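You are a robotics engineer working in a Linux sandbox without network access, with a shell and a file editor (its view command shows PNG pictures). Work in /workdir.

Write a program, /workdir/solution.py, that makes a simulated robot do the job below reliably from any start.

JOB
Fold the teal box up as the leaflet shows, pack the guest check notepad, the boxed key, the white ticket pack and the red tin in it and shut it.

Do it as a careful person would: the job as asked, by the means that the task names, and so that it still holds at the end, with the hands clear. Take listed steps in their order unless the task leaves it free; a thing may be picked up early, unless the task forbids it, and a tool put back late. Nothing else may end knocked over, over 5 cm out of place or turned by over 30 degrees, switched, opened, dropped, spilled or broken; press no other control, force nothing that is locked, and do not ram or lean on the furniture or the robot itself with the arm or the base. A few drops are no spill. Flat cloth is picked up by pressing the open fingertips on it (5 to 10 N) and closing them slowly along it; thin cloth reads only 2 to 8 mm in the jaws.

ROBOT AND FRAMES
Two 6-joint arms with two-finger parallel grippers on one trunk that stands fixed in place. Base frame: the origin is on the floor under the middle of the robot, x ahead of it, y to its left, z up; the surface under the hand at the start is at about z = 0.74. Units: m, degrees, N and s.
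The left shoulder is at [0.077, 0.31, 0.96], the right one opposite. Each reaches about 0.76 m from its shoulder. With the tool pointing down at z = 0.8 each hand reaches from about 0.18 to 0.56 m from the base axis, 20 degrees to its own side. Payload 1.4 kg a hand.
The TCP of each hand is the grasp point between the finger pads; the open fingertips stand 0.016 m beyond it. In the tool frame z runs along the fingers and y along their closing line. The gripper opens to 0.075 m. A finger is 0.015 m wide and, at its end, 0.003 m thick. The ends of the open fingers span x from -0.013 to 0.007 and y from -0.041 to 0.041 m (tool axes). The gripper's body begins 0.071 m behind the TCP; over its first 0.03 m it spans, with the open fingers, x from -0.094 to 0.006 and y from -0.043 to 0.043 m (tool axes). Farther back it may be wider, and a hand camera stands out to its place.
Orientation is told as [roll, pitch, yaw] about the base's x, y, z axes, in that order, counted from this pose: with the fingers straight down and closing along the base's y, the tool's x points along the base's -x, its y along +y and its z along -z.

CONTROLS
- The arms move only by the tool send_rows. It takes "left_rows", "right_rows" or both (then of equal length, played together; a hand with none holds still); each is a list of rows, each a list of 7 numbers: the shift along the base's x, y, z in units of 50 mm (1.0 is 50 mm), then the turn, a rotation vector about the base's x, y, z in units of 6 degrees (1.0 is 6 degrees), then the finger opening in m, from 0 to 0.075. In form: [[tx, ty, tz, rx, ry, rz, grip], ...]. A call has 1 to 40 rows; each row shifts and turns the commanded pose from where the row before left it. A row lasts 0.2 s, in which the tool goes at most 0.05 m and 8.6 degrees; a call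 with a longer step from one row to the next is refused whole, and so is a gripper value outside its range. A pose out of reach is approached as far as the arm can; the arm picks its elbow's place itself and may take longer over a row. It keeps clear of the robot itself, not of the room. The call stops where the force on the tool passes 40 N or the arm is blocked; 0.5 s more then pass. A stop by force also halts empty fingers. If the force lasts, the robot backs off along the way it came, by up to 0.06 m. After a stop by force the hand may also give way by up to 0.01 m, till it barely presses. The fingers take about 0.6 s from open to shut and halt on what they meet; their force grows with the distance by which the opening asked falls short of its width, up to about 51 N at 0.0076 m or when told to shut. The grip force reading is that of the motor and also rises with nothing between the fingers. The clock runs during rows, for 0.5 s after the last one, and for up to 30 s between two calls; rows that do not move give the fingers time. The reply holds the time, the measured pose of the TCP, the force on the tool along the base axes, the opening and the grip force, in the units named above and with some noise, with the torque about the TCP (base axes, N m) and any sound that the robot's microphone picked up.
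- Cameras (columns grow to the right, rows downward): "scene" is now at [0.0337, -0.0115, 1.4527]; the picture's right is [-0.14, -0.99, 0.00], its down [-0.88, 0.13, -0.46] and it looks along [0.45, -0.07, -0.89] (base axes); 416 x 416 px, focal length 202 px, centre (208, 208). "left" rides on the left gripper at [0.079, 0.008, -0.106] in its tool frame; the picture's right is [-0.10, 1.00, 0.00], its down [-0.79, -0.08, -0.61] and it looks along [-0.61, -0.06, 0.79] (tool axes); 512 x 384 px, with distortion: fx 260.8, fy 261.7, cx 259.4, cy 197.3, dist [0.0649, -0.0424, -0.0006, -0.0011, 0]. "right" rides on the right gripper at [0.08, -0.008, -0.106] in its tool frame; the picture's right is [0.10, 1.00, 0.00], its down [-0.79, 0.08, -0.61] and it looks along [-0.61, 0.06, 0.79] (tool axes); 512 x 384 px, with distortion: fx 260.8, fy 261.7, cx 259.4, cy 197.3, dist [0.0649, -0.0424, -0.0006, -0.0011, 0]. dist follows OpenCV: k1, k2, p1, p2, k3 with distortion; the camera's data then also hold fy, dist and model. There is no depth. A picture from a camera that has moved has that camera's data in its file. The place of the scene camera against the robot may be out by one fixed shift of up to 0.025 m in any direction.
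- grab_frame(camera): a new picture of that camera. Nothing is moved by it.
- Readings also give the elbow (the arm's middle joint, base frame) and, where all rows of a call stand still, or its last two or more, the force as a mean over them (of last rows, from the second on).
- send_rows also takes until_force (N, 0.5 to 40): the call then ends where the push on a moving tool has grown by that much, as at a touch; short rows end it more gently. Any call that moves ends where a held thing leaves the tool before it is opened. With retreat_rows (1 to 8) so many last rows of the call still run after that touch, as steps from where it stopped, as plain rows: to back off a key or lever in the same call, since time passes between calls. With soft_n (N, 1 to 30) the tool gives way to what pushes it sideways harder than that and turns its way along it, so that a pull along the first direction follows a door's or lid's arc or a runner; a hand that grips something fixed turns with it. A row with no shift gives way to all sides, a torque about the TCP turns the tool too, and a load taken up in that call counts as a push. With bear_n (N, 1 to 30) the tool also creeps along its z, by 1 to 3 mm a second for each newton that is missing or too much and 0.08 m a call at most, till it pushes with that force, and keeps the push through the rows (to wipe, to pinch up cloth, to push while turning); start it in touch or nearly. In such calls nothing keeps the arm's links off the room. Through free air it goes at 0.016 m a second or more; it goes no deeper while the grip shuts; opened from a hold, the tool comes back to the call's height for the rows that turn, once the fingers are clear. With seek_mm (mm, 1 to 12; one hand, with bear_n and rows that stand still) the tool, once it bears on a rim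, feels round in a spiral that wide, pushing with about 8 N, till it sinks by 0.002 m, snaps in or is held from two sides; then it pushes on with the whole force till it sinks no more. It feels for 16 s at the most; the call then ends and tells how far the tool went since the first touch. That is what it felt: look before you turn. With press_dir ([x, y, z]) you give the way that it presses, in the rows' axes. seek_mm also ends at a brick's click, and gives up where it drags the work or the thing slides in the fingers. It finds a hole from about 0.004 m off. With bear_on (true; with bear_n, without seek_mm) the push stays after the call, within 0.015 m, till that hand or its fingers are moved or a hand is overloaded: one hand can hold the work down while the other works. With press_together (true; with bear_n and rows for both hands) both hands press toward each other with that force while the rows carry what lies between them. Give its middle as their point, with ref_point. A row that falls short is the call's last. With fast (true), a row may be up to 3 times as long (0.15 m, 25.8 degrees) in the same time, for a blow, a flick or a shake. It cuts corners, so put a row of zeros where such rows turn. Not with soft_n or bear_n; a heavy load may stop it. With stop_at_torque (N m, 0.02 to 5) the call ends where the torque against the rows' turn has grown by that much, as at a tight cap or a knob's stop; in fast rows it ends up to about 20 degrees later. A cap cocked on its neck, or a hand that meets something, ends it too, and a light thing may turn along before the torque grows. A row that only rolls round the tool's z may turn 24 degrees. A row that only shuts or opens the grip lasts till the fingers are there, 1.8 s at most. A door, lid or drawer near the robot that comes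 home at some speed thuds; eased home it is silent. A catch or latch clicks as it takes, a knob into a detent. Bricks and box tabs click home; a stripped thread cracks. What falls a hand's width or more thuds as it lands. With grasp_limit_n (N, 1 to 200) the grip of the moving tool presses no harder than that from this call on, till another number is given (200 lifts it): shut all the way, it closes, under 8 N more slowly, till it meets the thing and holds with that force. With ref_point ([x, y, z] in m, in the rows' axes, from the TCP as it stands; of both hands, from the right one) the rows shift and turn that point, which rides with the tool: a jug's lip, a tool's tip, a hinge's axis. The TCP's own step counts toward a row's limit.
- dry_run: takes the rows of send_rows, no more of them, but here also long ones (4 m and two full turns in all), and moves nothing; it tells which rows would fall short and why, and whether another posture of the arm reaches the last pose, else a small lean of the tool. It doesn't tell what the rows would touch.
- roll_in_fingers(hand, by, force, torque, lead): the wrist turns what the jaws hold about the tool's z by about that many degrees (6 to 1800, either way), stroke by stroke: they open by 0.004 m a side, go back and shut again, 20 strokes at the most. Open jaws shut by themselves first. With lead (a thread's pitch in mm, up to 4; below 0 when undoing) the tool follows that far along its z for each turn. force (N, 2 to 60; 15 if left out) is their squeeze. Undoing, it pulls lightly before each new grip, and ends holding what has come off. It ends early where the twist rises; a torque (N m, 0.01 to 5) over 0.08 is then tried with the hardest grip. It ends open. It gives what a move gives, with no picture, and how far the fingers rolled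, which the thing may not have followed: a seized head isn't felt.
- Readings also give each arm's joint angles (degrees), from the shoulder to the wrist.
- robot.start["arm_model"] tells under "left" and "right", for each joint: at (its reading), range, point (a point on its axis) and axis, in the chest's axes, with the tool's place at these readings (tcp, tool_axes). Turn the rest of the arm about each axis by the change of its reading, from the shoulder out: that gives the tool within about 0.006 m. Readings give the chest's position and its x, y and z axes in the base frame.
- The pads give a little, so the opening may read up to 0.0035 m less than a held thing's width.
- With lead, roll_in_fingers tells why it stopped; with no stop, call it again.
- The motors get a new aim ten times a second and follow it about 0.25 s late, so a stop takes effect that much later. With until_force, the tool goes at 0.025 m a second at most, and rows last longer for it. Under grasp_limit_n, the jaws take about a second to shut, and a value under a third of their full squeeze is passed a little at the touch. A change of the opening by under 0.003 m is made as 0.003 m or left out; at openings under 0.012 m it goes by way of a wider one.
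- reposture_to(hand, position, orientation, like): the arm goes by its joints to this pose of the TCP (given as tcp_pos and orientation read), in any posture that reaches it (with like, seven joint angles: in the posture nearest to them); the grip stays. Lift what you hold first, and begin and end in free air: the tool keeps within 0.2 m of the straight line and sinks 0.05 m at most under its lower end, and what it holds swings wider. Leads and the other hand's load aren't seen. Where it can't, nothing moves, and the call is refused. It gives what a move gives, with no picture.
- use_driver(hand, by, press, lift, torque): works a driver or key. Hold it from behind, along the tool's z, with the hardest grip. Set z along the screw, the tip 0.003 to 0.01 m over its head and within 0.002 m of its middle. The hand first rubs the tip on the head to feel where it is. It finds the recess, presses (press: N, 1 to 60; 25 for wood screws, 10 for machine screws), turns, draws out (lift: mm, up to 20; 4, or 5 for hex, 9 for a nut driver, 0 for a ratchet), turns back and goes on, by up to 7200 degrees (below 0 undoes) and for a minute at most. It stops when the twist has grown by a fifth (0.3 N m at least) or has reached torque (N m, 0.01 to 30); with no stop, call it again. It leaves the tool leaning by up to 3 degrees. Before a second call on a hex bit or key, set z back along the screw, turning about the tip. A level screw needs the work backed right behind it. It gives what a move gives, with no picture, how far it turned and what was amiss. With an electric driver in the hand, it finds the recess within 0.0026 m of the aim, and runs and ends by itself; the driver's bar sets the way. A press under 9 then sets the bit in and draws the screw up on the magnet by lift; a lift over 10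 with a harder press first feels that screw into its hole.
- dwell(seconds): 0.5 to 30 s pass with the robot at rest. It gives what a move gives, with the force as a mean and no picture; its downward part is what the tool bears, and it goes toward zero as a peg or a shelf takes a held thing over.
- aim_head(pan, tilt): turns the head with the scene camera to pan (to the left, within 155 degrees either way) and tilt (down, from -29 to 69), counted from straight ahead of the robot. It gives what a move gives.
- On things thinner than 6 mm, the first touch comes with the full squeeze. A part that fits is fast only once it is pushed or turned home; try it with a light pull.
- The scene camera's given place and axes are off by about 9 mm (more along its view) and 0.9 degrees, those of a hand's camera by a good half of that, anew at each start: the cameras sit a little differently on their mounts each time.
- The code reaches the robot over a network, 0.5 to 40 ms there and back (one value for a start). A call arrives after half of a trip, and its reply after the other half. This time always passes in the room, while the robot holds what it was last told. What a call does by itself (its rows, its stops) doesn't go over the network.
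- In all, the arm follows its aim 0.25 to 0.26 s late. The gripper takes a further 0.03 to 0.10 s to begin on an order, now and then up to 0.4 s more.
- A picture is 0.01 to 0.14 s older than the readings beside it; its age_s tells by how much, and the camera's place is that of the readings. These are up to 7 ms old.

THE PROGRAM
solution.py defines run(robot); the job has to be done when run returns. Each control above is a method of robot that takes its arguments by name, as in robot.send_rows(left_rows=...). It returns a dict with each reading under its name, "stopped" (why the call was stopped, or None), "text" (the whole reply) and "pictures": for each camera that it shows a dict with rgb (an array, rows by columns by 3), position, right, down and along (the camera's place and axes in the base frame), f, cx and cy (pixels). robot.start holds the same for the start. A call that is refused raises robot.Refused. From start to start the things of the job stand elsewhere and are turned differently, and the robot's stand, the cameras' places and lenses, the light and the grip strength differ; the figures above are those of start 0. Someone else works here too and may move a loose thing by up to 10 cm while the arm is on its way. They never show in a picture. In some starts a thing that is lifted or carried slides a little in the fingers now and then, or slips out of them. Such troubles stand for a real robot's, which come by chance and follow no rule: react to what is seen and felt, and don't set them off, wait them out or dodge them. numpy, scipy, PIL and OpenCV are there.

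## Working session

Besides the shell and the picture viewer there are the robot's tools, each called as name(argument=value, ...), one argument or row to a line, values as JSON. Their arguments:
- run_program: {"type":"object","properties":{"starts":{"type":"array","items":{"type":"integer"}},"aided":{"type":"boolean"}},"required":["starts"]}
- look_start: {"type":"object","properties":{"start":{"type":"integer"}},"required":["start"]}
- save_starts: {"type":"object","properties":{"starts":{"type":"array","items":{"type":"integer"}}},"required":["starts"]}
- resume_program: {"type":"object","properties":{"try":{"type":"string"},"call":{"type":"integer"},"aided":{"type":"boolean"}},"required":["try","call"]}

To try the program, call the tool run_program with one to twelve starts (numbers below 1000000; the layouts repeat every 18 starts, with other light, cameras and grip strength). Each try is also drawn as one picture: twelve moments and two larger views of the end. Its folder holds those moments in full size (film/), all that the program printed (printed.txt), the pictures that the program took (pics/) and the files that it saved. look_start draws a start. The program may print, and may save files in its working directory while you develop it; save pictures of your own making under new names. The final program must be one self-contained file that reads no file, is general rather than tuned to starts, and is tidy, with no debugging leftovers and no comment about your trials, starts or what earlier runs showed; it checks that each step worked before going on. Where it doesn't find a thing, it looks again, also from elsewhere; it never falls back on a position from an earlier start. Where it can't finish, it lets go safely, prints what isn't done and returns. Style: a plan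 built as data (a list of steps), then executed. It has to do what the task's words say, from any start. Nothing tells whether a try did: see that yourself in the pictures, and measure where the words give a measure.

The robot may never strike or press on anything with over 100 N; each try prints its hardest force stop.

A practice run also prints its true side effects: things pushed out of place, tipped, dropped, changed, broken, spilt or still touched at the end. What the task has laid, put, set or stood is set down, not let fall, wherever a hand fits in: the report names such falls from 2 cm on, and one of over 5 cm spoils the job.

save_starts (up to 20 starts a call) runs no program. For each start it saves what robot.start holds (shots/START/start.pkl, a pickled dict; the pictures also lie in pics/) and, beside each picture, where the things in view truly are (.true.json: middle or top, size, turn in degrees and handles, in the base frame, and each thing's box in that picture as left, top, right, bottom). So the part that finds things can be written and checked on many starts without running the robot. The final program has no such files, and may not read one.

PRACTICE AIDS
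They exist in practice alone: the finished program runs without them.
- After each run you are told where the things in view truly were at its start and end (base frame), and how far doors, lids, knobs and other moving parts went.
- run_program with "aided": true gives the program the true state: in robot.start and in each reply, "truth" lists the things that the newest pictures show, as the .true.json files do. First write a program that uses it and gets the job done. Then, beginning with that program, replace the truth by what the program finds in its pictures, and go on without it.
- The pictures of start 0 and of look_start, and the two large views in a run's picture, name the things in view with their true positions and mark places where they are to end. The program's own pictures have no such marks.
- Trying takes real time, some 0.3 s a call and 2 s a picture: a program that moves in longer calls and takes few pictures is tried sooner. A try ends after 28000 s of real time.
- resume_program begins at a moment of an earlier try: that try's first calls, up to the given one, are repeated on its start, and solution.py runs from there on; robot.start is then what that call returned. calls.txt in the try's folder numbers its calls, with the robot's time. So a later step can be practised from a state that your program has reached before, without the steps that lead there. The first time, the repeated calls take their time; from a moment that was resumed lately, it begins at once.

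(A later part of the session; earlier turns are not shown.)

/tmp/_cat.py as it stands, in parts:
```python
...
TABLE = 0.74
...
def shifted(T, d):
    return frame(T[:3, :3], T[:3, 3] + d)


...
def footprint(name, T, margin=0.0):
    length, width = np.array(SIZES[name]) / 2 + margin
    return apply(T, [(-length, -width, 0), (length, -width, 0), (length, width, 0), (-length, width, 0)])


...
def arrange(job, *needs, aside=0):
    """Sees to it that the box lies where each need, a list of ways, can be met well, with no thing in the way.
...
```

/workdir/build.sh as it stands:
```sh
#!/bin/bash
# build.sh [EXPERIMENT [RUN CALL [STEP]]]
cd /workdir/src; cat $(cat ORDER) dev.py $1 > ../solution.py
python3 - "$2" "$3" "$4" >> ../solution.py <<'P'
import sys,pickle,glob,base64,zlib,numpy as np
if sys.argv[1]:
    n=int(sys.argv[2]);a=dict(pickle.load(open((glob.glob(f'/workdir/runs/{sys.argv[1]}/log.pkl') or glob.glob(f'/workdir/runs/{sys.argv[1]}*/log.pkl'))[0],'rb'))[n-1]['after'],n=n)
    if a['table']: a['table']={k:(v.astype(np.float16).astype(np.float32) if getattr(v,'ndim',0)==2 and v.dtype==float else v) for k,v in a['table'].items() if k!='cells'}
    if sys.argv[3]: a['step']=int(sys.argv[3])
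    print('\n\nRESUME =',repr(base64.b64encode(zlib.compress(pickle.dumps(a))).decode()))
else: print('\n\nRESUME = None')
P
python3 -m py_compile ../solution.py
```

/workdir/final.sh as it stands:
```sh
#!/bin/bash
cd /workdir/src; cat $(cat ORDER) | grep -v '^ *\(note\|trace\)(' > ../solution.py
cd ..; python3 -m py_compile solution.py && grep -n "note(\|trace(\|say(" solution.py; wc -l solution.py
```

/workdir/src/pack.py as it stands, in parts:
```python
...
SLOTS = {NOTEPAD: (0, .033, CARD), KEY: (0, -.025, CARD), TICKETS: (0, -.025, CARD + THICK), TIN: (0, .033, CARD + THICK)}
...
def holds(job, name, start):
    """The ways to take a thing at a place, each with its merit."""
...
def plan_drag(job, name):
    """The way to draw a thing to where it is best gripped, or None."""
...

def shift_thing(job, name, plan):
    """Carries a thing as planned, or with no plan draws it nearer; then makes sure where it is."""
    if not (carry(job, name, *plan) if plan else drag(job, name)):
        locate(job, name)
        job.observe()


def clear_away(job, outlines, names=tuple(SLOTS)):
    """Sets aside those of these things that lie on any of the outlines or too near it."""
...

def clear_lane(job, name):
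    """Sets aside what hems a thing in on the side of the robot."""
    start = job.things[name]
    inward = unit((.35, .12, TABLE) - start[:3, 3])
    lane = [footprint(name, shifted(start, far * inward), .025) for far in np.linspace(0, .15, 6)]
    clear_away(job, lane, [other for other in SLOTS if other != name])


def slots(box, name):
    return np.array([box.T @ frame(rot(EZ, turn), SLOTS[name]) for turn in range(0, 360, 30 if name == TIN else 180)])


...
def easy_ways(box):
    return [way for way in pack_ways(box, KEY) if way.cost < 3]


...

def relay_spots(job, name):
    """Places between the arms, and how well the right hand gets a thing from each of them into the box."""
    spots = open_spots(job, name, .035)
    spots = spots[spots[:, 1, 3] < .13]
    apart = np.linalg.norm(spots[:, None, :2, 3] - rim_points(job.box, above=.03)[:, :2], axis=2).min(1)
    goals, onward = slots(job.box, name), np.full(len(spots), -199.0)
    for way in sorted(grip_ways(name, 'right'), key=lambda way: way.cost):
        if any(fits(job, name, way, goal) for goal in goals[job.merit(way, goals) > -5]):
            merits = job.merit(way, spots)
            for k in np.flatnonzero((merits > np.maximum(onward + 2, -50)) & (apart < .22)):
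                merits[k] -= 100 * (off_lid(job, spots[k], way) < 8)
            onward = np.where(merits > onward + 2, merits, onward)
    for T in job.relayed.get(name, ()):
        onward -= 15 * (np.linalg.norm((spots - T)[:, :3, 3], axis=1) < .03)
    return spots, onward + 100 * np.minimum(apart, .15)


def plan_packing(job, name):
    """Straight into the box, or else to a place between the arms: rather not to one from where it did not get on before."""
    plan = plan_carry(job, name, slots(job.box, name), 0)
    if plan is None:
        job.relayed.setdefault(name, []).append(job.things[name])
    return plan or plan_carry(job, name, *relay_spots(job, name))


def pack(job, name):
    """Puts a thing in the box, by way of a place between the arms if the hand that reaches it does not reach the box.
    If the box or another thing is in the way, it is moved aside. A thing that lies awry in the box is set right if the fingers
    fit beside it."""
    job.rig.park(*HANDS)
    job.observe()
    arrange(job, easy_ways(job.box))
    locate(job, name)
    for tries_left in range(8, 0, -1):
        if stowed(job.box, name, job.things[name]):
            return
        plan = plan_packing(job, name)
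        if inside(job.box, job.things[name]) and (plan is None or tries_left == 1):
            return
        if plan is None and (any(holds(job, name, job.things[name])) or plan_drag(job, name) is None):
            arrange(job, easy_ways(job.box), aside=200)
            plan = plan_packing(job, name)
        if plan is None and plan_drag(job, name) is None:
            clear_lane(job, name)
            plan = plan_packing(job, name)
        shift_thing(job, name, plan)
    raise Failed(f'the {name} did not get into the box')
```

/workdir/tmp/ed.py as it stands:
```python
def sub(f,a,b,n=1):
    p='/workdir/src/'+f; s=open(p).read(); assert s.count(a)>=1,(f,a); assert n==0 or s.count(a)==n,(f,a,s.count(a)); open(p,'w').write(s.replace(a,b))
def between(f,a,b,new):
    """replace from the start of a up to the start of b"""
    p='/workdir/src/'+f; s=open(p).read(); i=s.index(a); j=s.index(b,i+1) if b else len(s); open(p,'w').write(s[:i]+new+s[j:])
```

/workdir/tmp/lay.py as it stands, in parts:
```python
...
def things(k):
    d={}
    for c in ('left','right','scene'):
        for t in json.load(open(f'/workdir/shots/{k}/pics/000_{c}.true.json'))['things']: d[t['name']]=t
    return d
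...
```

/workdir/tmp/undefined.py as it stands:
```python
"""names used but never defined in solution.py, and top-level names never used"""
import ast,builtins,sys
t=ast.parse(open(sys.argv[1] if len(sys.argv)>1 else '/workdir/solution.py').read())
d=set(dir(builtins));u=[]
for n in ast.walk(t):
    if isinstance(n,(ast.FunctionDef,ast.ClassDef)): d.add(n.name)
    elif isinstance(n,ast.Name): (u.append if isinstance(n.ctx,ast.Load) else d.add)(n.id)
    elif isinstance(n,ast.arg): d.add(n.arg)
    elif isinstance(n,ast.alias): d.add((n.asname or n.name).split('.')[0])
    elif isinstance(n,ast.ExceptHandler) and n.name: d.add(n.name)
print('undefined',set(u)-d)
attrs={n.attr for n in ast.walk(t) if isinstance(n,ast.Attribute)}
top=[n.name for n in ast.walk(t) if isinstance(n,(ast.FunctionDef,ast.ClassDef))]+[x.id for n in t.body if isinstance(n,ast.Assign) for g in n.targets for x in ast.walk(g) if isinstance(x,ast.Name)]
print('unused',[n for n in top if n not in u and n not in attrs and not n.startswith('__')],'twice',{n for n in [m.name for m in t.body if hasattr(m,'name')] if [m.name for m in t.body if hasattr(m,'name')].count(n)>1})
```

```bash
cat /tmp/bash_jobs.1000/efe73d2204d1/stdout; cd /workdir; ./final.sh; python3 tmp/undefined.py; ./build.sh ""
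```

```text
144 tmp/stress3.txt
092_1032 s7 104s (0.551,0.130,119) (0.362,0.042,137) (0.462,-0.038,161) (0.474,0.070,56) FAIL the guest check notepad did not get into the box (0.540,0.120,130) | slide not:dragl0.04 not:dragl0.04 not:dragl0.04 not:dragl0.04 not:d
11 098_1080 s4  12s (0.616,0.115,92) (0.477,0.040,135) (0.501,0.126,49) (0.543,0.214,83) ok | not:dragl0.04 not:dragl0.15 not:dragr0.07 slide not:r-30 not:r0B key:l10 key:r0B pac:r30B tin:l0 tin:r0B
10 098_1080 s6  29s (0.542,0.084,168) (0.533,-0.040,73) (0.639,0.215,132) (0.654,0.117,97) ok | not:l20 not:r0B key:dragr0.11 key:l0 key:r0B pac:l30 pac:r0B tin:dragl0.15 tin:l-10 tin:r0B
144 tmp/stress2b.txt
097_1071 s1   7s key (0.705,-0.108,93) clr 15 oth 45 FAIL no hand gets at the boxed key (0.705,-0.108,93) | slide pac:dragl0.15 pac:l30 !! !!
098_1075 s1   6s key (0.699,0.130,13) clr 15 oth 106 FAIL no hand gets at the boxed key (0.699,0.130,13) | slide tin:l0 !! !!
097_1071 s2  16s pack (0.693,-0.045,77) clr 30 oth 131 FAIL no hand gets at the white ticket pack (0.693,-0.045,77) | slide not:l30 !! !!
098_1072 s2  18s pack (0.698,0.150,95) clr 10 oth 199 FAIL no hand gets at the white ticket pack (0.698,0.150,95) | slide !! !!
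098_1078 s2  21s pack (0.729,0.079,38) clr 15 oth 10 FAIL no hand gets at the white ticket pack (0.729,0.079,38) | slide tin:dragl0.11 tin:l30 !! !!
092_1034 s3  22s tin (0.727,-0.030,82) clr 30 oth 99 FAIL no hand gets at the red tin (0.727,-0.030,82) | slide key:dragl0.15 !! !!
098_1075 s3  20s tin (0.709,0.122,73) clr 24 oth 212 FAIL no hand gets at the red tin (0.709,0.122,73) | slide !! !!
098_1072 s4   7s notepad (0.717,0.175,52) clr 9 oth 85 FAIL no hand gets at the guest check notepad (0.717,0.175,52) | slide pac:l20 !! !!
9 098_1082 s1  13s key (0.720,0.075,99) clr 25 oth 15 ok | slide not:l0 pac:dragl0.11 pac:l-20 tin:dragl0.15 tin:l20 key:dragl0.15 key:l-20 key:r10B
8 098_1078 s5   7s key (0.716,0.184,172) clr 45 oth 65 ok | slide not:l0 pac:l0 tin:dragl0.15 tin:l0 key:dragl0.15 key:l30 key:r0B
72 tmp/stress1.txt
9 097_1071 s3  11s tin (0.441,0.016,-3) ok | slide not:l30 not:r0B key:l10 key:r10B pac:dragl0.15 pac:l30 pac:r0B tin:r0B
9 097_1071 s2  10s notepad (0.511,0.154,115) ok | slide not:l10 not:r0B key:l10 key:r10B pac:dragl0.15 pac:l30 pac:r0B tin:r-10B
2336 solution.py
undefined set()
unused ['run', 'torque'] twice set()
```

```bash
cd /workdir && python3 - <<'E'
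import sys; sys.path.insert(0,'tmp')
from ed import sub,between
between('pack.py','def clear_lane(job, name):','def slots(box, name):','''def clear_lane(job, name):
    """Sets aside what lies between a thing and the middle of the table between the arms."""
    start = job.things[name]
    lane = [footprint(name, shifted(start, share * ((.38, .08, TABLE) - start[:3, 3])), .025) for share in np.linspace(0, 1, 9)]
    clear_away(job, lane, [other for other in SLOTS if other != name])


''')
between('pack.py','''        if plan is None and (any(holds(''','''        shift_thing(job, name, plan)
    raise''','''        for make_room in (slide_aside, clear_lane):
            if plan is None and (any(holds(job, name, job.things[name])) or plan_drag(job, name) is None):
                make_room(job, name)
                plan = plan_packing(job, name)
''')
sub('pack.py','''def relay_spots(job, name):''','''def slide_aside(job, _):
    arrange(job, easy_ways(job.box), aside=200)


def relay_spots(job, name):''',1)
E
export OMP_NUM_THREADS=1 OPENBLAS_NUM_THREADS=1; cat > tmp/t9.py <<'E'
import sys; sys.path.insert(0,'tmp')
from stress3 import *
from stress2 import one2
with mp.Pool(2) as p:
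  for r in p.imap(one3,(('092_start1032',7),('098_start1080',4),('097_start1071',1),('098_start1083',2))): print(r)
  for r in p.imap(one2,(('098_start1082',1),('098_start1078',5),('098_start1079',1),('092_start1032',3),('098_start1072',1),('098_start1083',1))): print(r)
E
python3 tmp/t9.py;  ./final.sh; python3 tmp/undefined.py; ./build.sh ""
```

```text
092_1032 s7   3s (0.551,0.130,119) (0.362,0.042,137) (0.462,-0.038,161) (0.474,0.070,56) ok | slide key:r0 tin:l0 not:l20 not:r0B key:r0B pac:r10B tin:r0B
098_1080 s4  13s (0.616,0.115,92) (0.477,0.040,135) (0.501,0.126,49) (0.543,0.214,83) ok | not:dragl0.04 not:dragl0.15 not:dragr0.07 slide not:r-30 not:r0B key:l10 key:r0B pac:r30B tin:l0 tin:r0B
097_1071 s1  14s (0.619,0.017,30) (0.481,0.066,113) (0.544,0.103,127) (0.412,0.034,147) ok | slide not:dragl0.07 not:r30B key:l20 key:r0B pac:l20 pac:r0B tin:r0B
098_1083 s2   7s (0.634,0.190,90) (0.466,0.061,130) (0.528,0.115,9) (0.523,0.204,39) ok | key:l10 pac:l10 tin:l0 not:dragl0.11 not:l0 not:r0B key:l0 key:r0B pac:r-20B tin:r-10B
098_1082 s1   9s key (0.720,0.075,99) clr 25 oth 15 ok | slide not:r-30 pac:dragl0.11 pac:l-20 tin:dragl0.15 tin:l30 key:dragl0.15 key:l-20 key:r0B
098_1078 s5   8s key (0.716,0.184,172) clr 45 oth 65 ok | slide not:l0 pac:l0 tin:dragl0.15 tin:l0 key:dragl0.15 key:l30 key:r0B
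098_1079 s1   6s key (0.617,0.096,90) clr 10 oth 25 ok | slide not:l0 tin:l-20 key:dragl0.15 key:r30B
092_1032 s3  15s tin (0.620,0.058,90) clr 20 oth 22 ok | slide not:l30 key:l30 pac:dragl0.15 pac:l10 tin:dragl0.11 tin:l20 tin:r0B
098_1072 s1   4s key (0.682,0.190,79) clr 10 oth 70 ok | slide not:l0 pac:l20 key:dragl0.15 key:l30 key:r0B
098_1083 s1   4s key (0.699,0.185,13) clr 15 oth 15 ok | not:l20 tin:l-30 key:dragl0.11 key:l30 key:r0B
2337 solution.py
undefined set()
unused ['run', 'torque'] twice set()
```

run_program(
  starts=[1083,1080,1084,1085,1086,1087,1088,1089,1096,1098,1100,1101],
)

```text
start 1083: the program ran to its end; ended at 1264 s after 712 calls; force stops 0; side effects: none; picture: runs/099_start1083/film.png
truly, at the start (base frame, m): teal box middle [0.401, -0.252, 0.741], turned 6.0 degrees; guest check notepad middle [0.553, 0.141, 0.748], turned -83.0 degrees; teal box inside top [0.401, -0.251, 0.742], turned 6.0 degrees; boxed key middle [0.367, 0.183, 0.748], turned -108.0 degrees; white ticket pack middle [0.571, 0.24, 0.748], turned 32.0 degrees; red tin middle [0.51, 0.055, 0.748], turned -13.0 degrees; teal box left lid wing middle [0.26, -0.062, 0.741], turned to 0.0 degrees (shut 90.0, open 0.0); teal box left back ear middle [0.262, -0.165, 0.741], turned to 0.0 degrees (shut 90.0, open 0.0); teal box back wall middle [0.39, -0.15, 0.741], turned to -0.0 degrees (shut 90.0, open 0.0); teal box lid middle [0.379, -0.052, 0.741], turned to 0.0 degrees (shut 90.0, open 0.0); teal box left side middle [0.273, -0.266, 0.741], turned to 0.0 degrees (shut 90.0, open 0.0); teal box lid flap middle [0.369, 0.042, 0.741], turned to -0.0 degrees (shut 90.0, open 0.0); teal box right lid wing middle [0.497, -0.036, 0.741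], turned to 0.0 degrees (shut 90.0, open 0.0); teal box right back ear middle [0.517, -0.137, 0.741], turned to 0.0 degrees (shut 90.0, open 0.0); teal box left front ear middle [0.284, -0.367, 0.741], turned to -0.0 degrees (shut 90.0, open 0.0); teal box right side middle [0.529, -0.238, 0.741], turned to 0.0 degrees (shut 90.0, open 0.0)
truly, at the end (base frame, m): white ticket pack middle [0.413, -0.355, 0.766], turned -65.0 degrees; teal box left lid wing middle [0.318, -0.369, 0.774], turned to 98.3 degrees (shut 90.0, open 0.0); teal box left side middle [0.312, -0.374, 0.769], turned to 89.4 degrees (shut 90.0, open 0.0); teal box wall top middle [0.435, -0.396, 0.796], turned to 87.6 degrees (shut 90.0, open 0.0); teal box lid middle [0.402, -0.325, 0.795], turned to 92.7 degrees (shut 90.0, open 0.0); short divider middle [0.266, -0.625, 0.755], turned -90.0 degrees; teal box lid flap middle [0.432, -0.39, 0.771], turned to 87.2 degrees (shut 90.0, open 0.0); short divider middle [0.3, -0.625, 0.755], turned -90.0 degrees; teal box inner wall middle [0.434, -0.393, 0.769], turned to 91.6 degrees (shut 90.0, open 0.0); teal box front wall middle [0.436, -0.398, 0.769], turned to 89.5 degrees (shut 90.0, open 0.0); long divider middle [0.334, -0.625, 0.755], turned -90.0 degrees; divider rest middle [0.3, -0.625, 0.746], turned -90.0 degrees; teal box back wall middle [0.371, -0.262, 0.769], turned to 87.9 degrees (shut 90.0, open 0.0); keepsake box lid middle [0.47, -0.608, 0.756], turned -90.0 degrees; teal box right lid wing middle [0.49, -0.287, 0.774], turned to 93.3 degrees (shut 90.0, open 0.0); teal box right side middle [0.495, -0.287, 0.769], turned to 89.4 degrees (shut 90.0, open 0.0)
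truly, parts that move: teal box left lid wing turns from 90 (shut) to 0 (open) degrees: 0 at the start, 0 to 165.2 on the way, 98.3 at the end; teal box left back ear turns from 90 (shut) to 0 (open) degrees: 0 at the start, -17.8 to 152.1 on the way, 88.6 at the end; teal box back wall turns from 90 (shut) to 0 (open) degrees: -0 at the start, -0.9 to 90.4 on the way, 87.9 at the end; teal box lid turns from 90 (shut) to 0 (open) degrees: 0 at the start, -1.5 to 92.7 on the way, 92.7 at the end; teal box left side turns from 90 (shut) to 0 (open) degrees: 0 at the start, 0 to 145.6 on the way, 89.4 at the end; teal box lid flap turns from 90 (shut) to 0 (open) degrees: -0 at the start, -0.1 to 105.5 on the way, 87.2 at the end; teal box right lid wing turns from 90 (shut) to 0 (open) degrees: 0 at the start, 0 to 157 on the way, 93.3 at the end; teal box right back ear turns from 90 (shut) to 0 (open) degrees: 0 at the start, -9 to 144.6 on the way, 90 at the end
done 712

start 1080: the program ran to its end; ended at 1387 s after 797 calls; force stops 1, the hardest at 40 N; side effects: none; picture: runs/099_start1080/film.png
truly, at the start (base frame, m): teal box middle [0.442, -0.293, 0.741], turned -3.0 degrees; guest check notepad middle [0.525, 0.176, 0.748], turned 109.0 degrees; teal box inside top [0.442, -0.292, 0.742], turned -3.0 degrees; boxed key middle [0.41, 0.143, 0.748], turned -101.0 degrees; white ticket pack middle [0.635, 0.149, 0.748], turned 20.0 degrees; red tin middle [0.408, 0.257, 0.748], turned 173.0 degrees; teal box left back ear middle [0.318, -0.186, 0.741], turned to 0.0 degrees (shut 90.0, open 0.0); teal box left lid wing middle [0.332, -0.084, 0.741], turned to 0.0 degrees (shut 90.0, open 0.0); teal box back wall middle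 [0.446, -0.191, 0.741], turned to -0.0 degrees (shut 90.0, open 0.0); teal box lid middle [0.451, -0.093, 0.741], turned to 0.0 degrees (shut 90.0, open 0.0); teal box left side middle [0.313, -0.288, 0.741], turned to 0.0 degrees (shut 90.0, open 0.0); teal box lid flap middle [0.455, 0.001, 0.741], turned to -0.0 degrees (shut 90.0, open 0.0); teal box right back ear middle [0.575, -0.198, 0.741], turned to 0.0 degrees (shut 90.0, open 0.0); teal box right lid wing middle [0.57, -0.095, 0.741], turned to 0.0 degrees (shut 90.0, open 0.0); teal box left front ear middle [0.309, -0.389, 0.741], turned to -0.0 degrees (shut 90.0, open 0.0); teal box front wall middle [0.437, -0.396, 0.741], turned to -0.0 degrees (shut 90.0, open 0.0)
truly, at the end (base frame, m): red tin middle [0.415, -0.307, 0.766], turned -148.0 degrees; teal box left lid wing middle [0.328, -0.356, 0.774], turned to 96.5 degrees (shut 90.0, open 0.0); teal box left side middle [0.322, -0.359, 0.769], turned to 89.4 degrees (shut 90.0, open 0.0); teal box wall top middle [0.435, -0.411, 0.796], turned to 86.8 degrees (shut 90.0, open 0.0); teal box lid middle [0.42, -0.334, 0.795], turned to 92.7 degrees (shut 90.0, open 0.0); teal box lid flap middle [0.434, -0.405, 0.771], turned to 87.2 degrees (shut 90.0, open 0.0); teal box inner wall middle [0.435, -0.408, 0.769], turned to 92.5 degrees (shut 90.0, open 0.0); teal box front wall middle [0.436, -0.413, 0.769], turned to 89.5 degrees (shut 90.0, open 0.0); short divider middle [0.366, -0.625, 0.755], turned -90.0 degrees; short divider middle [0.4, -0.625, 0.755], turned -90.0 degrees; teal box back wall middle [0.407, -0.266, 0.769], turned to 87.9 degrees (shut 90.0, open 0.0); divider rest middle [0.4, -0.625, 0.746], turned -90.0 degrees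; long divider middle [0.434, -0.625, 0.755], turned -90.0 degrees; teal box right side middle [0.521, -0.32, 0.769], turned to 89.4 degrees (shut 90.0, open 0.0); keepsake box lid middle [0.57, -0.608, 0.756], turned -90.0 degrees
truly, parts that move: teal box left back ear turns from 90 (shut) to 0 (open) degrees: 0 at the start, -19.7 to 151.9 on the way, 88.5 at the end; teal box left lid wing turns from 90 (shut) to 0 (open) degrees: 0 at the start, 0 to 162.5 on the way, 96.5 at the end; teal box back wall turns from 90 (shut) to 0 (open) degrees: -0 at the start, -1 to 90.4 on the way, 87.9 at the end; teal box lid turns from 90 (shut) to 0 (open) degrees: 0 at the start, -1.5 to 92.7 on the way, 92.7 at the end; teal box left side turns from 90 (shut) to 0 (open) degrees: 0 at the start, 0 to 146.2 on the way, 89.4 at the end; teal box lid flap turns from 90 (shut) to 0 (open) degrees: -0 at the start, -0.1 to 111.4 on the way, 87.2 at the end; teal box right back ear turns from 90 (shut) to 0 (open) degrees: 0 at the start, -6.7 to 149.6 on the way, 90 at the end; teal box right lid wing turns from 90 (shut) to 0 (open) degrees: 0 at the start, 0 to 162.2 on the way, 97.1 at the end
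done 797

start 1084: the program ran to its end; ended at 1180 s after 666 calls; force stops 2, the hardest at 40 N; side effects: none; picture: runs/099_start1084/film.png
truly, at the start (base frame, m): teal box middle [0.395, -0.255, 0.741], turned -18.0 degrees; guest check notepad middle [0.473, 0.194, 0.748], turned 6.0 degrees; teal box inside top [0.395, -0.254, 0.742], turned -18.0 degrees; boxed key middle [0.368, 0.236, 0.748], turned 102.0 degrees; white ticket pack middle [0.542, 0.299, 0.748], turned -84.0 degrees; red tin middle [0.565, 0.092, 0.748], turned -35.0 degrees; teal box left back ear middle [0.304, -0.119, 0.741], turned to 0.0 degrees (shut 90.0, open 0.0); teal box left lid wing middle [0.345, -0.024, 0.741], turned to 0.0 degrees (shut 90.0, open 0.0); teal box back wall middle [0.426, -0.158, 0.741], turned to -0.0 degrees (shut 90.0, open 0.0); teal box lid middle [0.457, -0.064, 0.741], turned to 0.0 degrees (shut 90.0, open 0.0); teal box left side middle [0.272, -0.215, 0.741], turned to 0.0 degrees (shut 90.0, open 0.0); teal box lid flap middle [0.486, 0.026, 0.741], turned to -0.0 degrees (shut 90.0, open 0.0); teal box left front ear middle [0.241, -0.312, 0.741], turned to -0.0 degrees (shut 90.0, open 0.0); teal box right lid wing middle [0.571, -0.098, 0.741], turned to 0.0 degrees (shut 90.0, open 0.0); teal box right back ear middle [0.548, -0.198, 0.741], turned to 0.0 degrees (shut 90.0, open 0.0); teal box front wall middle [0.363, -0.352, 0.741], turned to -0.0 degrees (shut 90.0, open 0.0)
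truly, at the end (base frame, m): boxed key middle [0.453, -0.314, 0.75], turned 28.0 degrees; red tin middle [0.42, -0.266, 0.766], turned 19.0 degrees; teal box left lid wing middle [0.349, -0.342, 0.775], turned to 95.3 degrees (shut 90.0, open 0.0); teal box left side middle [0.345, -0.346, 0.769], turned to 89.3 degrees (shut 90.0, open 0.0); short divider middle [0.316, -0.575, 0.755], turned -90.0 degrees; short divider middle [0.35, -0.575, 0.755], turned -90.0 degrees; divider rest middle [0.35, -0.575, 0.746], turned -90.0 degrees; long divider middle [0.384, -0.575, 0.755], turned -90.0 degrees; teal box wall top middle [0.469, -0.36, 0.796], turned to 87.4 degrees (shut 90.0, open 0.0); teal box lid middle [0.43, -0.292, 0.796], turned to 92.0 degrees (shut 90.0, open 0.0); teal box lid flap middle [0.466, -0.354, 0.773], turned to 87.9 degrees (shut 90.0, open 0.0); teal box inner wall middle [0.467, -0.357, 0.769], turned to 91.9 degrees (shut 90.0, open 0.0); teal box front wall middle [0.47, -0.362, 0.769], turned to 89.5 degrees (shut 90.0, open 0.0); teal box back wall middle [0.396, -0.231, 0.769], turned to 87.8 degrees (shut 90.0, open 0.0); keepsake box lid middle [0.523, -0.558, 0.756], turned -91.0 degrees; teal box right back ear middle [0.46, -0.198, 0.769], turned to 89.5 degrees (shut 90.0, open 0.0)
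truly, parts that move: teal box left back ear turns from 90 (shut) to 0 (open) degrees: 0 at the start, -20.8 to 152.6 on the way, 88.6 at the end; teal box left lid wing turns from 90 (shut) to 0 (open) degrees: 0 at the start, 0 to 160.4 on the way, 95.3 at the end; teal box back wall turns from 90 (shut) to 0 (open) degrees: -0 at the start, -1.4 to 90.4 on the way, 87.8 at the end; teal box lid turns from 90 (shut) to 0 (open) degrees: 0 at the start, -1.7 to 92 on the way, 92 at the end; teal box left side turns from 90 (shut) to 0 (open) degrees: 0 at the start, 0 to 146.6 on the way, 89.3 at the end; teal box lid flap turns from 90 (shut) to 0 (open) degrees: -0 at the start, -0 to 109.5 on the way, 87.9 at the end; teal box left front ear turns from 90 (shut) to 0 (open) degrees: -0 at the start, -20.9 to 152 on the way, 89.6 at the end; teal box right lid wing turns from 90 (shut) to 0 (open) degrees: 0 at the start, -0.1 to 158.4 on the way, 94.1 at the end
done 666

start 1085: the program ran to its end; ended at 1307 s after 723 calls; force stops 1, the hardest at 40 N; side effects: none; picture: runs/099_start1085/film.png
truly, at the start (base frame, m): teal box middle [0.424, -0.185, 0.741], turned -167.0 degrees; guest check notepad middle [0.521, 0.139, 0.748], turned -79.0 degrees; teal box inside top [0.424, -0.186, 0.742], turned -167.0 degrees; boxed key middle [0.365, 0.148, 0.748], turned 172.0 degrees; white ticket pack middle [0.651, 0.155, 0.748], turned 156.0 degrees; red tin middle [0.628, 0.068, 0.748], turned -110.0 degrees; teal box right side middle [0.299, -0.214, 0.741], turned to 0.0 degrees (shut 90.0, open 0.0); teal box right front ear middle [0.276, -0.116, 0.741], turned to -0.0 degrees (shut 90.0, open 0.0); teal box front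 wall middle [0.4, -0.085, 0.741], turned to -0.0 degrees (shut 90.0, open 0.0); teal box wall top middle [0.393, -0.056, 0.741], turned to -0.0 degrees (shut 90.0, open 0.0); teal box right back ear middle [0.322, -0.313, 0.741], turned to 0.0 degrees (shut 90.0, open 0.0); teal box back wall middle [0.447, -0.284, 0.741], turned to -0.0 degrees (shut 90.0, open 0.0); teal box inner wall middle [0.387, -0.028, 0.741], turned to -0.0 degrees (shut 90.0, open 0.0); teal box left side middle [0.549, -0.155, 0.741], turned to 0.0 degrees (shut 90.0, open 0.0); teal box left front ear middle [0.525, -0.057, 0.741], turned to -0.0 degrees (shut 90.0, open 0.0); teal box left back ear middle [0.572, -0.254, 0.741], turned to 0.0 degrees (shut 90.0, open 0.0)
truly, at the end (base frame, m): red tin middle [0.429, -0.303, 0.766], turned 14.0 degrees; teal box left lid wing middle [0.348, -0.362, 0.773], turned to 92.8 degrees (shut 90.0, open 0.0); teal box left side middle [0.344, -0.366, 0.769], turned to 89.5 degrees (shut 90.0, open 0.0); teal box wall top middle [0.463, -0.402, 0.796], turned to 87.1 degrees (shut 90.0, open 0.0); teal box lid middle [0.438, -0.328, 0.794], turned to 93.7 degrees (shut 90.0, open 0.0); short divider middle [0.366, -0.625, 0.755], turned -90.0 degrees; teal box inner wall middle [0.462, -0.399, 0.769], turned to 92.2 degrees (shut 90.0, open 0.0); teal box lid flap middle [0.461, -0.396, 0.768], turned to 86.3 degrees (shut 90.0, open 0.0); teal box front wall middle [0.464, -0.404, 0.769], turned to 89.5 degrees (shut 90.0, open 0.0); short divider middle [0.4, -0.625, 0.755], turned -90.0 degrees; divider rest middle [0.4, -0.625, 0.746], turned -90.0 degrees; teal box back wall middle [0.416, -0.262, 0.769], turned to 88.0 degrees (shut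 90.0, open 0.0); long divider middle [0.434, -0.625, 0.755], turned -90.0 degrees; teal box right side middle [0.536, -0.301, 0.769], turned to 89.5 degrees (shut 90.0, open 0.0); keepsake box lid middle [0.569, -0.615, 0.756], turned -87.0 degrees
truly, parts that move: teal box right side turns from 90 (shut) to 0 (open) degrees: 0 at the start, 0 to 148.1 on the way, 89.5 at the end; teal box right front ear turns from 90 (shut) to 0 (open) degrees: -0 at the start, -25 to 151.6 on the way, 89.6 at the end; teal box front wall turns from 90 (shut) to 0 (open) degrees: -0 at the start, -0.2 to 90.5 on the way, 89.5 at the end; teal box wall top turns from 90 (shut) to 0 (open) degrees: -0 at the start, -1 to 89.4 on the way, 87.1 at the end; teal box right back ear turns from 90 (shut) to 0 (open) degrees: 0 at the start, -24.9 to 141.8 on the way, 84.4 at the end; teal box back wall turns from 90 (shut) to 0 (open) degrees: -0 at the start, -1.7 to 90.4 on the way, 88 at the end; teal box inner wall turns from 90 (shut) to 0 (open) degrees: -0 at the start, -0.1 to 129.7 on the way, 92.2 at the end; teal box left side turns from 90 (shut) to 0 (open) degrees: 0 at the start, 0 to 144.3 on the way, 89.5 at the end
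done 723

start 1086: the program ran to its end; ended at 1307 s after 749 calls; force stops 0; side effects: none; picture: runs/099_start1086/film.png
truly, at the start (base frame, m): teal box middle [0.387, -0.209, 0.741], turned -169.0 degrees; guest check notepad middle [0.501, 0.137, 0.748], turned 115.0 degrees; teal box inside top [0.388, -0.211, 0.742], turned -169.0 degrees; boxed key middle [0.341, 0.12, 0.748], turned -60.0 degrees; white ticket pack middle [0.621, 0.134, 0.748], turned 110.0 degrees; red tin middle [0.5, 0.003, 0.748], turned -44.0 degrees; teal box front wall middle [0.367, -0.109, 0.741], turned to -0.0 degrees (shut 90.0, open 0.0); teal box wall top middle [0.361, -0.08, 0.741], turned to -0.0 degrees (shut 90.0, open 0.0); teal box inner wall middle [0.355, -0.051, 0.741], turned to -0.0 degrees (shut 90.0, open 0.0); teal box right side middle [0.261, -0.235, 0.741], turned to 0.0 degrees (shut 90.0, open 0.0); teal box right front ear middle [0.242, -0.135, 0.741], turned to -0.0 degrees (shut 90.0, open 0.0); teal box back wall middle [0.408, -0.31, 0.741], turned to -0.0 degrees (shut 90.0, open 0.0); teal box left side middle [0.513, -0.184, 0.741], turned to 0.0 degrees (shut 90.0, open 0.0); teal box left front ear middle [0.493, -0.085, 0.741], turned to -0.0 degrees (shut 90.0, open 0.0); teal box right back ear middle [0.282, -0.334, 0.741], turned to 0.0 degrees (shut 90.0, open 0.0); teal box left back ear middle [0.533, -0.284, 0.741], turned to 0.0 degrees (shut 90.0, open 0.0)
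truly, at the end (base frame, m): white ticket pack middle [0.39, -0.397, 0.766], turned -73.0 degrees; teal box left lid wing middle [0.291, -0.398, 0.775], turned to 95.3 degrees (shut 90.0, open 0.0); teal box left side middle [0.286, -0.402, 0.769], turned to 89.3 degrees (shut 90.0, open 0.0); teal box wall top middle [0.403, -0.444, 0.796], turned to 87.3 degrees (shut 90.0, open 0.0); teal box lid middle [0.382, -0.369, 0.796], turned to 92.0 degrees (shut 90.0, open 0.0); teal box lid flap middle [0.401, -0.438, 0.773], turned to 87.9 degrees (shut 90.0, open 0.0); teal box inner wall middle [0.402, -0.441, 0.769], turned to 92.0 degrees (shut 90.0, open 0.0); teal box front wall middle [0.404, -0.446, 0.769], turned to 89.5 degrees (shut 90.0, open 0.0); teal box back wall middle [0.362, -0.301, 0.769], turned to 87.8 degrees (shut 90.0, open 0.0); teal box right lid wing middle [0.475, -0.346, 0.775], turned to 94.3 degrees (shut 90.0, open 0.0); short divider middle [0.316, -0.675, 0.755], turned -90.0 degrees; teal box right side middle [0.481, -0.346, 0.769], turned to 89.3 degrees (shut 90.0, open 0.0); short divider middle [0.35, -0.675, 0.755], turned -90.0 degrees; divider rest middle [0.35, -0.675, 0.746], turned -90.0 degrees; long divider middle [0.384, -0.675, 0.755], turned -90.0 degrees; keepsake box lid middle [0.52, -0.658, 0.756], turned -90.0 degrees
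truly, parts that move: teal box front wall turns from 90 (shut) to 0 (open) degrees: -0 at the start, -0.4 to 90.5 on the way, 89.5 at the end; teal box wall top turns from 90 (shut) to 0 (open) degrees: -0 at the start, -0.8 to 89.4 on the way, 87.3 at the end; teal box inner wall turns from 90 (shut) to 0 (open) degrees: -0 at the start, -0.6 to 128.7 on the way, 92 at the end; teal box right side turns from 90 (shut) to 0 (open) degrees: 0 at the start, 0 to 149.8 on the way, 89.3 at the end; teal box right front ear turns from 90 (shut) to 0 (open) degrees: -0 at the start, -27.7 to 148.5 on the way, 89.6 at the end; teal box back wall turns from 90 (shut) to 0 (open) degrees: -0 at the start, -2.7 to 90.4 on the way, 87.8 at the end; teal box left side turns from 90 (shut) to 0 (open) degrees: 0 at the start, 0 to 141.2 on the way, 89.3 at the end; teal box left front ear turns from 90 (shut) to 0 (open) degrees: -0 at the start, -6.9 to 152.6 on the way, 89.6 at the end
done 749

start 1087: the program ran to its end; ended at 285 s after 171 calls; force stops 0; side effects: none; picture: runs/099_start1087/film.png
truly, at the start (base frame, m): teal box middle [0.447, -0.277, 0.741], turned -9.0 degrees; guest check notepad middle [0.469, 0.109, 0.748], turned 116.0 degrees; teal box inside top [0.448, -0.275, 0.742], turned -9.0 degrees; boxed key middle [0.339, 0.009, 0.75], turned 90.0 degrees; white ticket pack middle [0.712, 0.138, 0.748], turned 96.0 degrees; red tin middle [0.598, 0.155, 0.748], turned -18.0 degrees; teal box left back ear middle [0.337, -0.156, 0.741], turned to 0.0 degrees (shut 90.0, open 0.0); teal box left side middle [0.32, -0.256, 0.741], turned to -0.0 degrees (shut 90.0, open 0.0); teal box left lid wing middle [0.362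, -0.056, 0.741], turned to -0.0 degrees (shut 90.0, open 0.0); teal box back wall middle [0.463, -0.176, 0.741], turned to 0.0 degrees (shut 90.0, open 0.0); teal box left front ear middle [0.305, -0.357, 0.741], turned to 0.0 degrees (shut 90.0, open 0.0); teal box lid middle [0.479, -0.078, 0.741], turned to -0.0 degrees (shut 90.0, open 0.0); teal box front wall middle [0.431, -0.378, 0.741], turned to -0.0 degrees (shut 90.0, open 0.0); teal box lid flap middle [0.494, 0.015, 0.741], turned to 0.0 degrees (shut 90.0, open 0.0); teal box wall top middle [0.427, -0.407, 0.741], turned to 0.0 degrees (shut 90.0, open 0.0); teal box right back ear middle [0.59, -0.196, 0.741], turned to 0.0 degrees (shut 90.0, open 0.0)
truly, at the end (base frame, m): teal box middle [0.429, -0.276, 0.741], turned -10.0 degrees; guest check notepad middle [0.469, 0.109, 0.748], turned 116.0 degrees; teal box inside top [0.429, -0.275, 0.742], turned -10.0 degrees; boxed key middle [0.331, 0.089, 0.748], turned 91.0 degrees; white ticket pack middle [0.712, 0.138, 0.748], turned 96.0 degrees; red tin middle [0.598, 0.155, 0.748], turned -18.0 degrees; teal box left front ear middle [0.286, -0.355, 0.741], turned to 0.2 degrees (shut 90.0, open 0.0); teal box inner wall middle [0.402, -0.435, 0.741], turned to 0.0 degrees (shut 90.0, open 0.0); teal box wall top middle [0.407, -0.406, 0.741], turned to 0.0 degrees (shut 90.0, open 0.0); teal box front wall middle [0.412, -0.377, 0.741], turned to 0.1 degrees (shut 90.0, open 0.0); teal box left side middle [0.302, -0.255, 0.741], turned to 0.1 degrees (shut 90.0, open 0.0); teal box right front ear middle [0.513, -0.393, 0.768], turned to 0.5 degrees (shut 90.0, open 0.0); short divider middle [0.366, -0.725, 0.755], turned -90.0 degrees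; short divider middle [0.4, -0.725, 0.755], turned -90.0 degrees; teal box left back ear middle [0.319, -0.155, 0.741], turned to 0.6 degrees (shut 90.0, open 0.0); teal box right side middle [0.53, -0.293, 0.769], turned to 86.1 degrees (shut 90.0, open 0.0)
truly, parts that move: teal box left back ear turns from 90 (shut) to 0 (open) degrees: 0 at the start, 0 to 0.6 on the way, 0.6 at the end; teal box left side turns from 90 (shut) to 0 (open) degrees: -0 at the start, -0 to 0.1 on the way, 0.1 at the end; teal box left lid wing turns from 90 (shut) to 0 (open) degrees: -0 at the start, -0 to -0 on the way, -0 at the end; teal box back wall turns from 90 (shut) to 0 (open) degrees: 0 at the start, 0 to 0.3 on the way, 0 at the end; teal box left front ear turns from 90 (shut) to 0 (open) degrees: 0 at the start, 0 to 0.3 on the way, 0.2 at the end; teal box lid turns from 90 (shut) to 0 (open) degrees: -0 at the start, -0.1 to -0 on the way, -0 at the end; teal box front wall turns from 90 (shut) to 0 (open) degrees: -0 at the start, -0 to 0.3 on the way, 0.1 at the end; teal box lid flap turns from 90 (shut) to 0 (open) degrees: 0 at the start, 0 to 0 on the way, 0 at the end
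42 Trying again: no hand gets at the boxed key.
44 Trying again: no hand gets at the boxed key.
156 Trying again: no hand gets at the boxed key.
161 Trying again: no hand gets at the boxed key.
166 Trying again: no hand gets at the boxed key.
171 STOPPED in step 4 no hand gets at the boxed key

start 1088: the program ran to its end; ended at 1167 s after 649 calls; force stops 0; side effects: none; picture: runs/099_start1088/film.png
truly, at the start (base frame, m): teal box middle [0.376, -0.389, 0.741], turned 2.0 degrees; guest check notepad middle [0.379, 0.043, 0.748], turned 139.0 degrees; teal box inside top [0.376, -0.388, 0.742], turned 2.0 degrees; boxed key middle [0.616, 0.057, 0.748], turned 48.0 degrees; white ticket pack middle [0.5, 0.131, 0.748], turned -98.0 degrees; red tin middle [0.517, -0.064, 0.748], turned 4.0 degrees; teal box back wall middle [0.373, -0.287, 0.741], turned to -0.0 degrees (shut 90.0, open 0.0); teal box left back ear middle [0.245, -0.292, 0.741], turned to 0.0 degrees (shut 90.0, open 0.0); teal box lid middle [0.37, -0.189, 0.741], turned to 0.0 degrees (shut 90.0, open 0.0); teal box left side middle [0.248, -0.394, 0.741], turned to 0.0 degrees (shut 90.0, open 0.0); teal box right back ear middle [0.501, -0.284, 0.741], turned to 0.0 degrees (shut 90.0, open 0.0); teal box right side middle [0.505, -0.385, 0.741], turned to 0.0 degrees (shut 90.0, open 0.0); teal box front wall middle [0.38, -0.492, 0.741], turned to -0.0 degrees (shut 90.0, open 0.0); teal box left lid wing middle [0.251, -0.189, 0.741], turned to 0.0 degrees (shut 90.0, open 0.0); teal box right lid wing middle [0.489, -0.181, 0.741], turned to 0.0 degrees (shut 90.0, open 0.0); teal box wall top middle [0.381, -0.521, 0.741], turned to -0.0 degrees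 (shut 90.0, open 0.0)
truly, at the end (base frame, m): teal box middle [0.373, -0.398, 0.741], turned 17.0 degrees; guest check notepad middle [0.355, -0.366, 0.75], turned 107.0 degrees; teal box inside top [0.372, -0.397, 0.742], turned 17.0 degrees; boxed key middle [0.389, -0.419, 0.75], turned 17.0 degrees; white ticket pack middle [0.38, -0.422, 0.766], turned 107.0 degrees; red tin middle [0.357, -0.369, 0.766], turned 119.0 degrees; teal box left lid wing middle [0.28, -0.424, 0.772], turned to 94.5 degrees (shut 90.0, open 0.0); teal box left side middle [0.276, -0.428, 0.769], turned to 89.5 degrees (shut 90.0, open 0.0); teal box lid middle [0.371, -0.393, 0.794], turned to 93.9 degrees (shut 90.0, open 0.0); teal box left back ear middle [0.283, -0.35, 0.768], turned to 89.6 degrees (shut 90.0, open 0.0); teal box wall top middle [0.394, -0.468, 0.796], turned to 88.5 degrees (shut 90.0, open 0.0); teal box inner wall middle [0.393, -0.465, 0.769], turned to 90.7 degrees (shut 90.0, open 0.0); teal box lid flap middle [0.392, -0.462, 0.768], turned to 86.0 degrees (shut 90.0, open 0.0); teal box front wall middle [0.395, -0.47, 0.769], turned to 89.5 degrees (shut 90.0, open 0.0); teal box back wall middle [0.351, -0.326, 0.769], turned to 87.9 degrees (shut 90.0, open 0.0); teal box right front ear middle [0.463, -0.446, 0.769], turned to 89.6 degrees (shut 90.0, open 0.0)
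truly, parts that move: teal box back wall turns from 90 (shut) to 0 (open) degrees: -0 at the start, -1.1 to 90.4 on the way, 87.9 at the end; teal box left back ear turns from 90 (shut) to 0 (open) degrees: 0 at the start, -11.8 to 152.3 on the way, 89.6 at the end; teal box lid turns from 90 (shut) to 0 (open) degrees: 0 at the start, -1.5 to 93.9 on the way, 93.9 at the end; teal box left side turns from 90 (shut) to 0 (open) degrees: 0 at the start, 0 to 143.6 on the way, 89.5 at the end; teal box right back ear turns from 90 (shut) to 0 (open) degrees: 0 at the start, -19.9 to 149.1 on the way, 89.6 at the end; teal box right side turns from 90 (shut) to 0 (open) degrees: 0 at the start, 0 to 146.3 on the way, 89.5 at the end; teal box front wall turns from 90 (shut) to 0 (open) degrees: -0 at the start, -0.3 to 90.6 on the way, 89.5 at the end; teal box left lid wing turns from 90 (shut) to 0 (open) degrees: 0 at the start, 0 to 160.1 on the way, 94.5 at the end
done 649

start 1089: the program ran to its end; ended at 1310 s after 726 calls; force stops 1, the hardest at 40 N; side effects: none; picture: runs/099_start1089/film.png
truly, at the start (base frame, m): teal box middle [0.486, -0.332, 0.741], turned 38.0 degrees; guest check notepad middle [0.552, 0.13, 0.748], turned -171.0 degrees; teal box inside top [0.485, -0.331, 0.742], turned 38.0 degrees; boxed key middle [0.4, 0.094, 0.748], turned 91.0 degrees; white ticket pack middle [0.681, 0.037, 0.748], turned -118.0 degrees; red tin middle [0.519, 0.012, 0.748], turned -148.0 degrees; teal box back wall middle [0.423, -0.252, 0.741], turned to -0.0 degrees (shut 90.0, open 0.0); teal box left back ear middle [0.322, -0.331, 0.741], turned to 0.0 degrees (shut 90.0, open 0.0); teal box left lid wing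 middle [0.267, -0.244, 0.741], turned to 0.0 degrees (shut 90.0, open 0.0); teal box lid middle [0.363, -0.174, 0.741], turned to 0.0 degrees (shut 90.0, open 0.0); teal box left side middle [0.384, -0.411, 0.741], turned to 0.0 degrees (shut 90.0, open 0.0); teal box lid flap middle [0.305, -0.099, 0.741], turned to 0.0 degrees (shut 90.0, open 0.0); teal box right back ear middle [0.525, -0.173, 0.741], turned to 0.0 degrees (shut 90.0, open 0.0); teal box right lid wing middle [0.454, -0.098, 0.741], turned to 0.0 degrees (shut 90.0, open 0.0); teal box right side middle [0.587, -0.253, 0.741], turned to -0.0 degrees (shut 90.0, open 0.0); teal box front wall middle [0.549, -0.413, 0.741], turned to -0.0 degrees (shut 90.0, open 0.0)
truly, at the end (base frame, m): white ticket pack middle [0.481, -0.342, 0.766], turned -75.0 degrees; red tin middle [0.467, -0.286, 0.766], turned -116.0 degrees; teal box left lid wing middle [0.381, -0.343, 0.777], turned to 95.6 degrees (shut 90.0, open 0.0); teal box left side middle [0.375, -0.346, 0.769], turned to 89.2 degrees (shut 90.0, open 0.0); teal box wall top middle [0.492, -0.39, 0.796], turned to 87.3 degrees (shut 90.0, open 0.0); teal box lid middle [0.472, -0.314, 0.798], turned to 90.9 degrees (shut 90.0, open 0.0); teal box lid flap middle [0.49, -0.383, 0.776], turned to 88.9 degrees (shut 90.0, open 0.0); teal box inner wall middle [0.491, -0.387, 0.769], turned to 91.9 degrees (shut 90.0, open 0.0); teal box front wall middle [0.493, -0.392, 0.769], turned to 89.5 degrees (shut 90.0, open 0.0); teal box back wall middle [0.454, -0.246, 0.769], turned to 87.8 degrees (shut 90.0, open 0.0); short divider middle [0.416, -0.675, 0.755], turned -90.0 degrees; short divider middle [0.45, -0.675, 0.755], turned -90.0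 degrees; divider rest middle [0.45, -0.675, 0.746], turned -90.0 degrees; long divider middle [0.484, -0.675, 0.755], turned -90.0 degrees; teal box right lid wing middle [0.566, -0.293, 0.776], turned to 94.0 degrees (shut 90.0, open 0.0); teal box right side middle [0.571, -0.293, 0.769], turned to 89.2 degrees (shut 90.0, open 0.0)
truly, parts that move: teal box back wall turns from 90 (shut) to 0 (open) degrees: -0 at the start, -1 to 90.4 on the way, 87.8 at the end; teal box left back ear turns from 90 (shut) to 0 (open) degrees: 0 at the start, -27.7 to 152.4 on the way, 88.7 at the end; teal box left lid wing turns from 90 (shut) to 0 (open) degrees: 0 at the start, 0 to 161 on the way, 95.6 at the end; teal box lid turns from 90 (shut) to 0 (open) degrees: 0 at the start, -2.1 to 90.9 on the way, 90.9 at the end; teal box left side turns from 90 (shut) to 0 (open) degrees: 0 at the start, 0 to 150 on the way, 89.2 at the end; teal box lid flap turns from 90 (shut) to 0 (open) degrees: 0 at the start, 0 to 111 on the way, 88.9 at the end; teal box right back ear turns from 90 (shut) to 0 (open) degrees: 0 at the start, -11.3 to 152.3 on the way, 90 at the end; teal box right lid wing turns from 90 (shut) to 0 (open) degrees: 0 at the start, 0 to 158 on the way, 94 at the end
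done 726

start 1096: the program ran to its end; ended at 1311 s after 721 calls; force stops 0; side effects: none; picture: runs/099_start1096/film.png
truly, at the start (base frame, m): teal box middle [0.43, -0.277, 0.741], turned 15.0 degrees; guest check notepad middle [0.46, 0.153, 0.748], turned -28.0 degrees; teal box inside top [0.43, -0.276, 0.742], turned 15.0 degrees; boxed key middle [0.333, 0.161, 0.748], turned -73.0 degrees; white ticket pack middle [0.551, 0.19, 0.748], turned 160.0 degrees; red tin middle [0.67, 0.078, 0.748], turned 168.0 degrees; teal box left lid wing middle [0.263, -0.11, 0.741], turned to 0.0 degrees (shut 90.0, open 0.0); teal box lid flap middle [0.354, 0.008, 0.741], turned to -0.0 degrees (shut 90.0, open 0.0); teal box lid middle [0.378, -0.083, 0.741], turned to 0.0 degrees (shut 90.0, open 0.0); teal box left back ear middle [0.28, -0.212, 0.741], turned to 0.0 degrees (shut 90.0, open 0.0); teal box back wall middle [0.404, -0.178, 0.741], turned to -0.0 degrees (shut 90.0, open 0.0); teal box left side middle [0.306, -0.31, 0.741], turned to 0.0 degrees (shut 90.0, open 0.0); teal box right lid wing middle [0.492, -0.049, 0.741], turned to 0.0 degrees (shut 90.0, open 0.0); teal box right back ear middle [0.528, -0.146, 0.741], turned to 0.0 degrees (shut 90.0, open 0.0); teal box left front ear middle [0.332, -0.408, 0.741], turned to -0.0 degrees (shut 90.0, open 0.0); teal box right side middle [0.554, -0.244, 0.741], turned to 0.0 degrees (shut 90.0, open 0.0)
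truly, at the end (base frame, m): red tin middle [0.364, -0.337, 0.766], turned 104.0 degrees; teal box left lid wing middle [0.275, -0.383, 0.773], turned to 95.9 degrees (shut 90.0, open 0.0); teal box left side middle [0.269, -0.387, 0.769], turned to 89.5 degrees (shut 90.0, open 0.0); teal box wall top middle [0.382, -0.44, 0.796], turned to 87.9 degrees (shut 90.0, open 0.0); teal box lid middle [0.368, -0.363, 0.794], turned to 93.5 degrees (shut 90.0, open 0.0); teal box lid flap middle [0.381, -0.434, 0.769], turned to 86.4 degrees (shut 90.0, open 0.0); teal box inner wall middle [0.381, -0.437, 0.769], turned to 91.3 degrees (shut 90.0, open 0.0); teal box front wall middle [0.382, -0.442, 0.769], turned to 89.5 degrees (shut 90.0, open 0.0); teal box back wall middle [0.356, -0.294, 0.769], turned to 87.9 degrees (shut 90.0, open 0.0); short divider middle [0.316, -0.675, 0.755], turned -90.0 degrees; teal box right side middle [0.469, -0.351, 0.769], turned to 89.5 degrees (shut 90.0, open 0.0); short divider middle [0.35, -0.675, 0.755], turned -90.0 degrees; divider rest middle [0.35, -0.675, 0.746], turned -90.0 degrees; long divider middle [0.384, -0.675, 0.755], turned -90.0 degrees; keepsake box lid middle [0.52, -0.658, 0.756], turned -90.0 degrees
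truly, parts that move: teal box left lid wing turns from 90 (shut) to 0 (open) degrees: 0 at the start, 0 to 161.6 on the way, 95.9 at the end; teal box lid flap turns from 90 (shut) to 0 (open) degrees: -0 at the start, -0 to 104.4 on the way, 86.4 at the end; teal box lid turns from 90 (shut) to 0 (open) degrees: 0 at the start, -1.8 to 93.5 on the way, 93.5 at the end; teal box left back ear turns from 90 (shut) to 0 (open) degrees: 0 at the start, -12.5 to 152.3 on the way, 83.8 at the end; teal box back wall turns from 90 (shut) to 0 (open) degrees: -0 at the start, -1 to 90.4 on the way, 87.9 at the end; teal box left side turns from 90 (shut) to 0 (open) degrees: 0 at the start, 0 to 144 on the way, 89.5 at the end; teal box right lid wing turns from 90 (shut) to 0 (open) degrees: 0 at the start, 0 to 156.9 on the way, 91.8 at the end; teal box right back ear turns from 90 (shut) to 0 (open) degrees: 0 at the start, -8.7 to 146.5 on the way, 85.7 at the end
done 721

start 1098: the program ran to its end; ended at 1232 s after 696 calls; force stops 0; side effects: none; picture: runs/099_start1098/film.png
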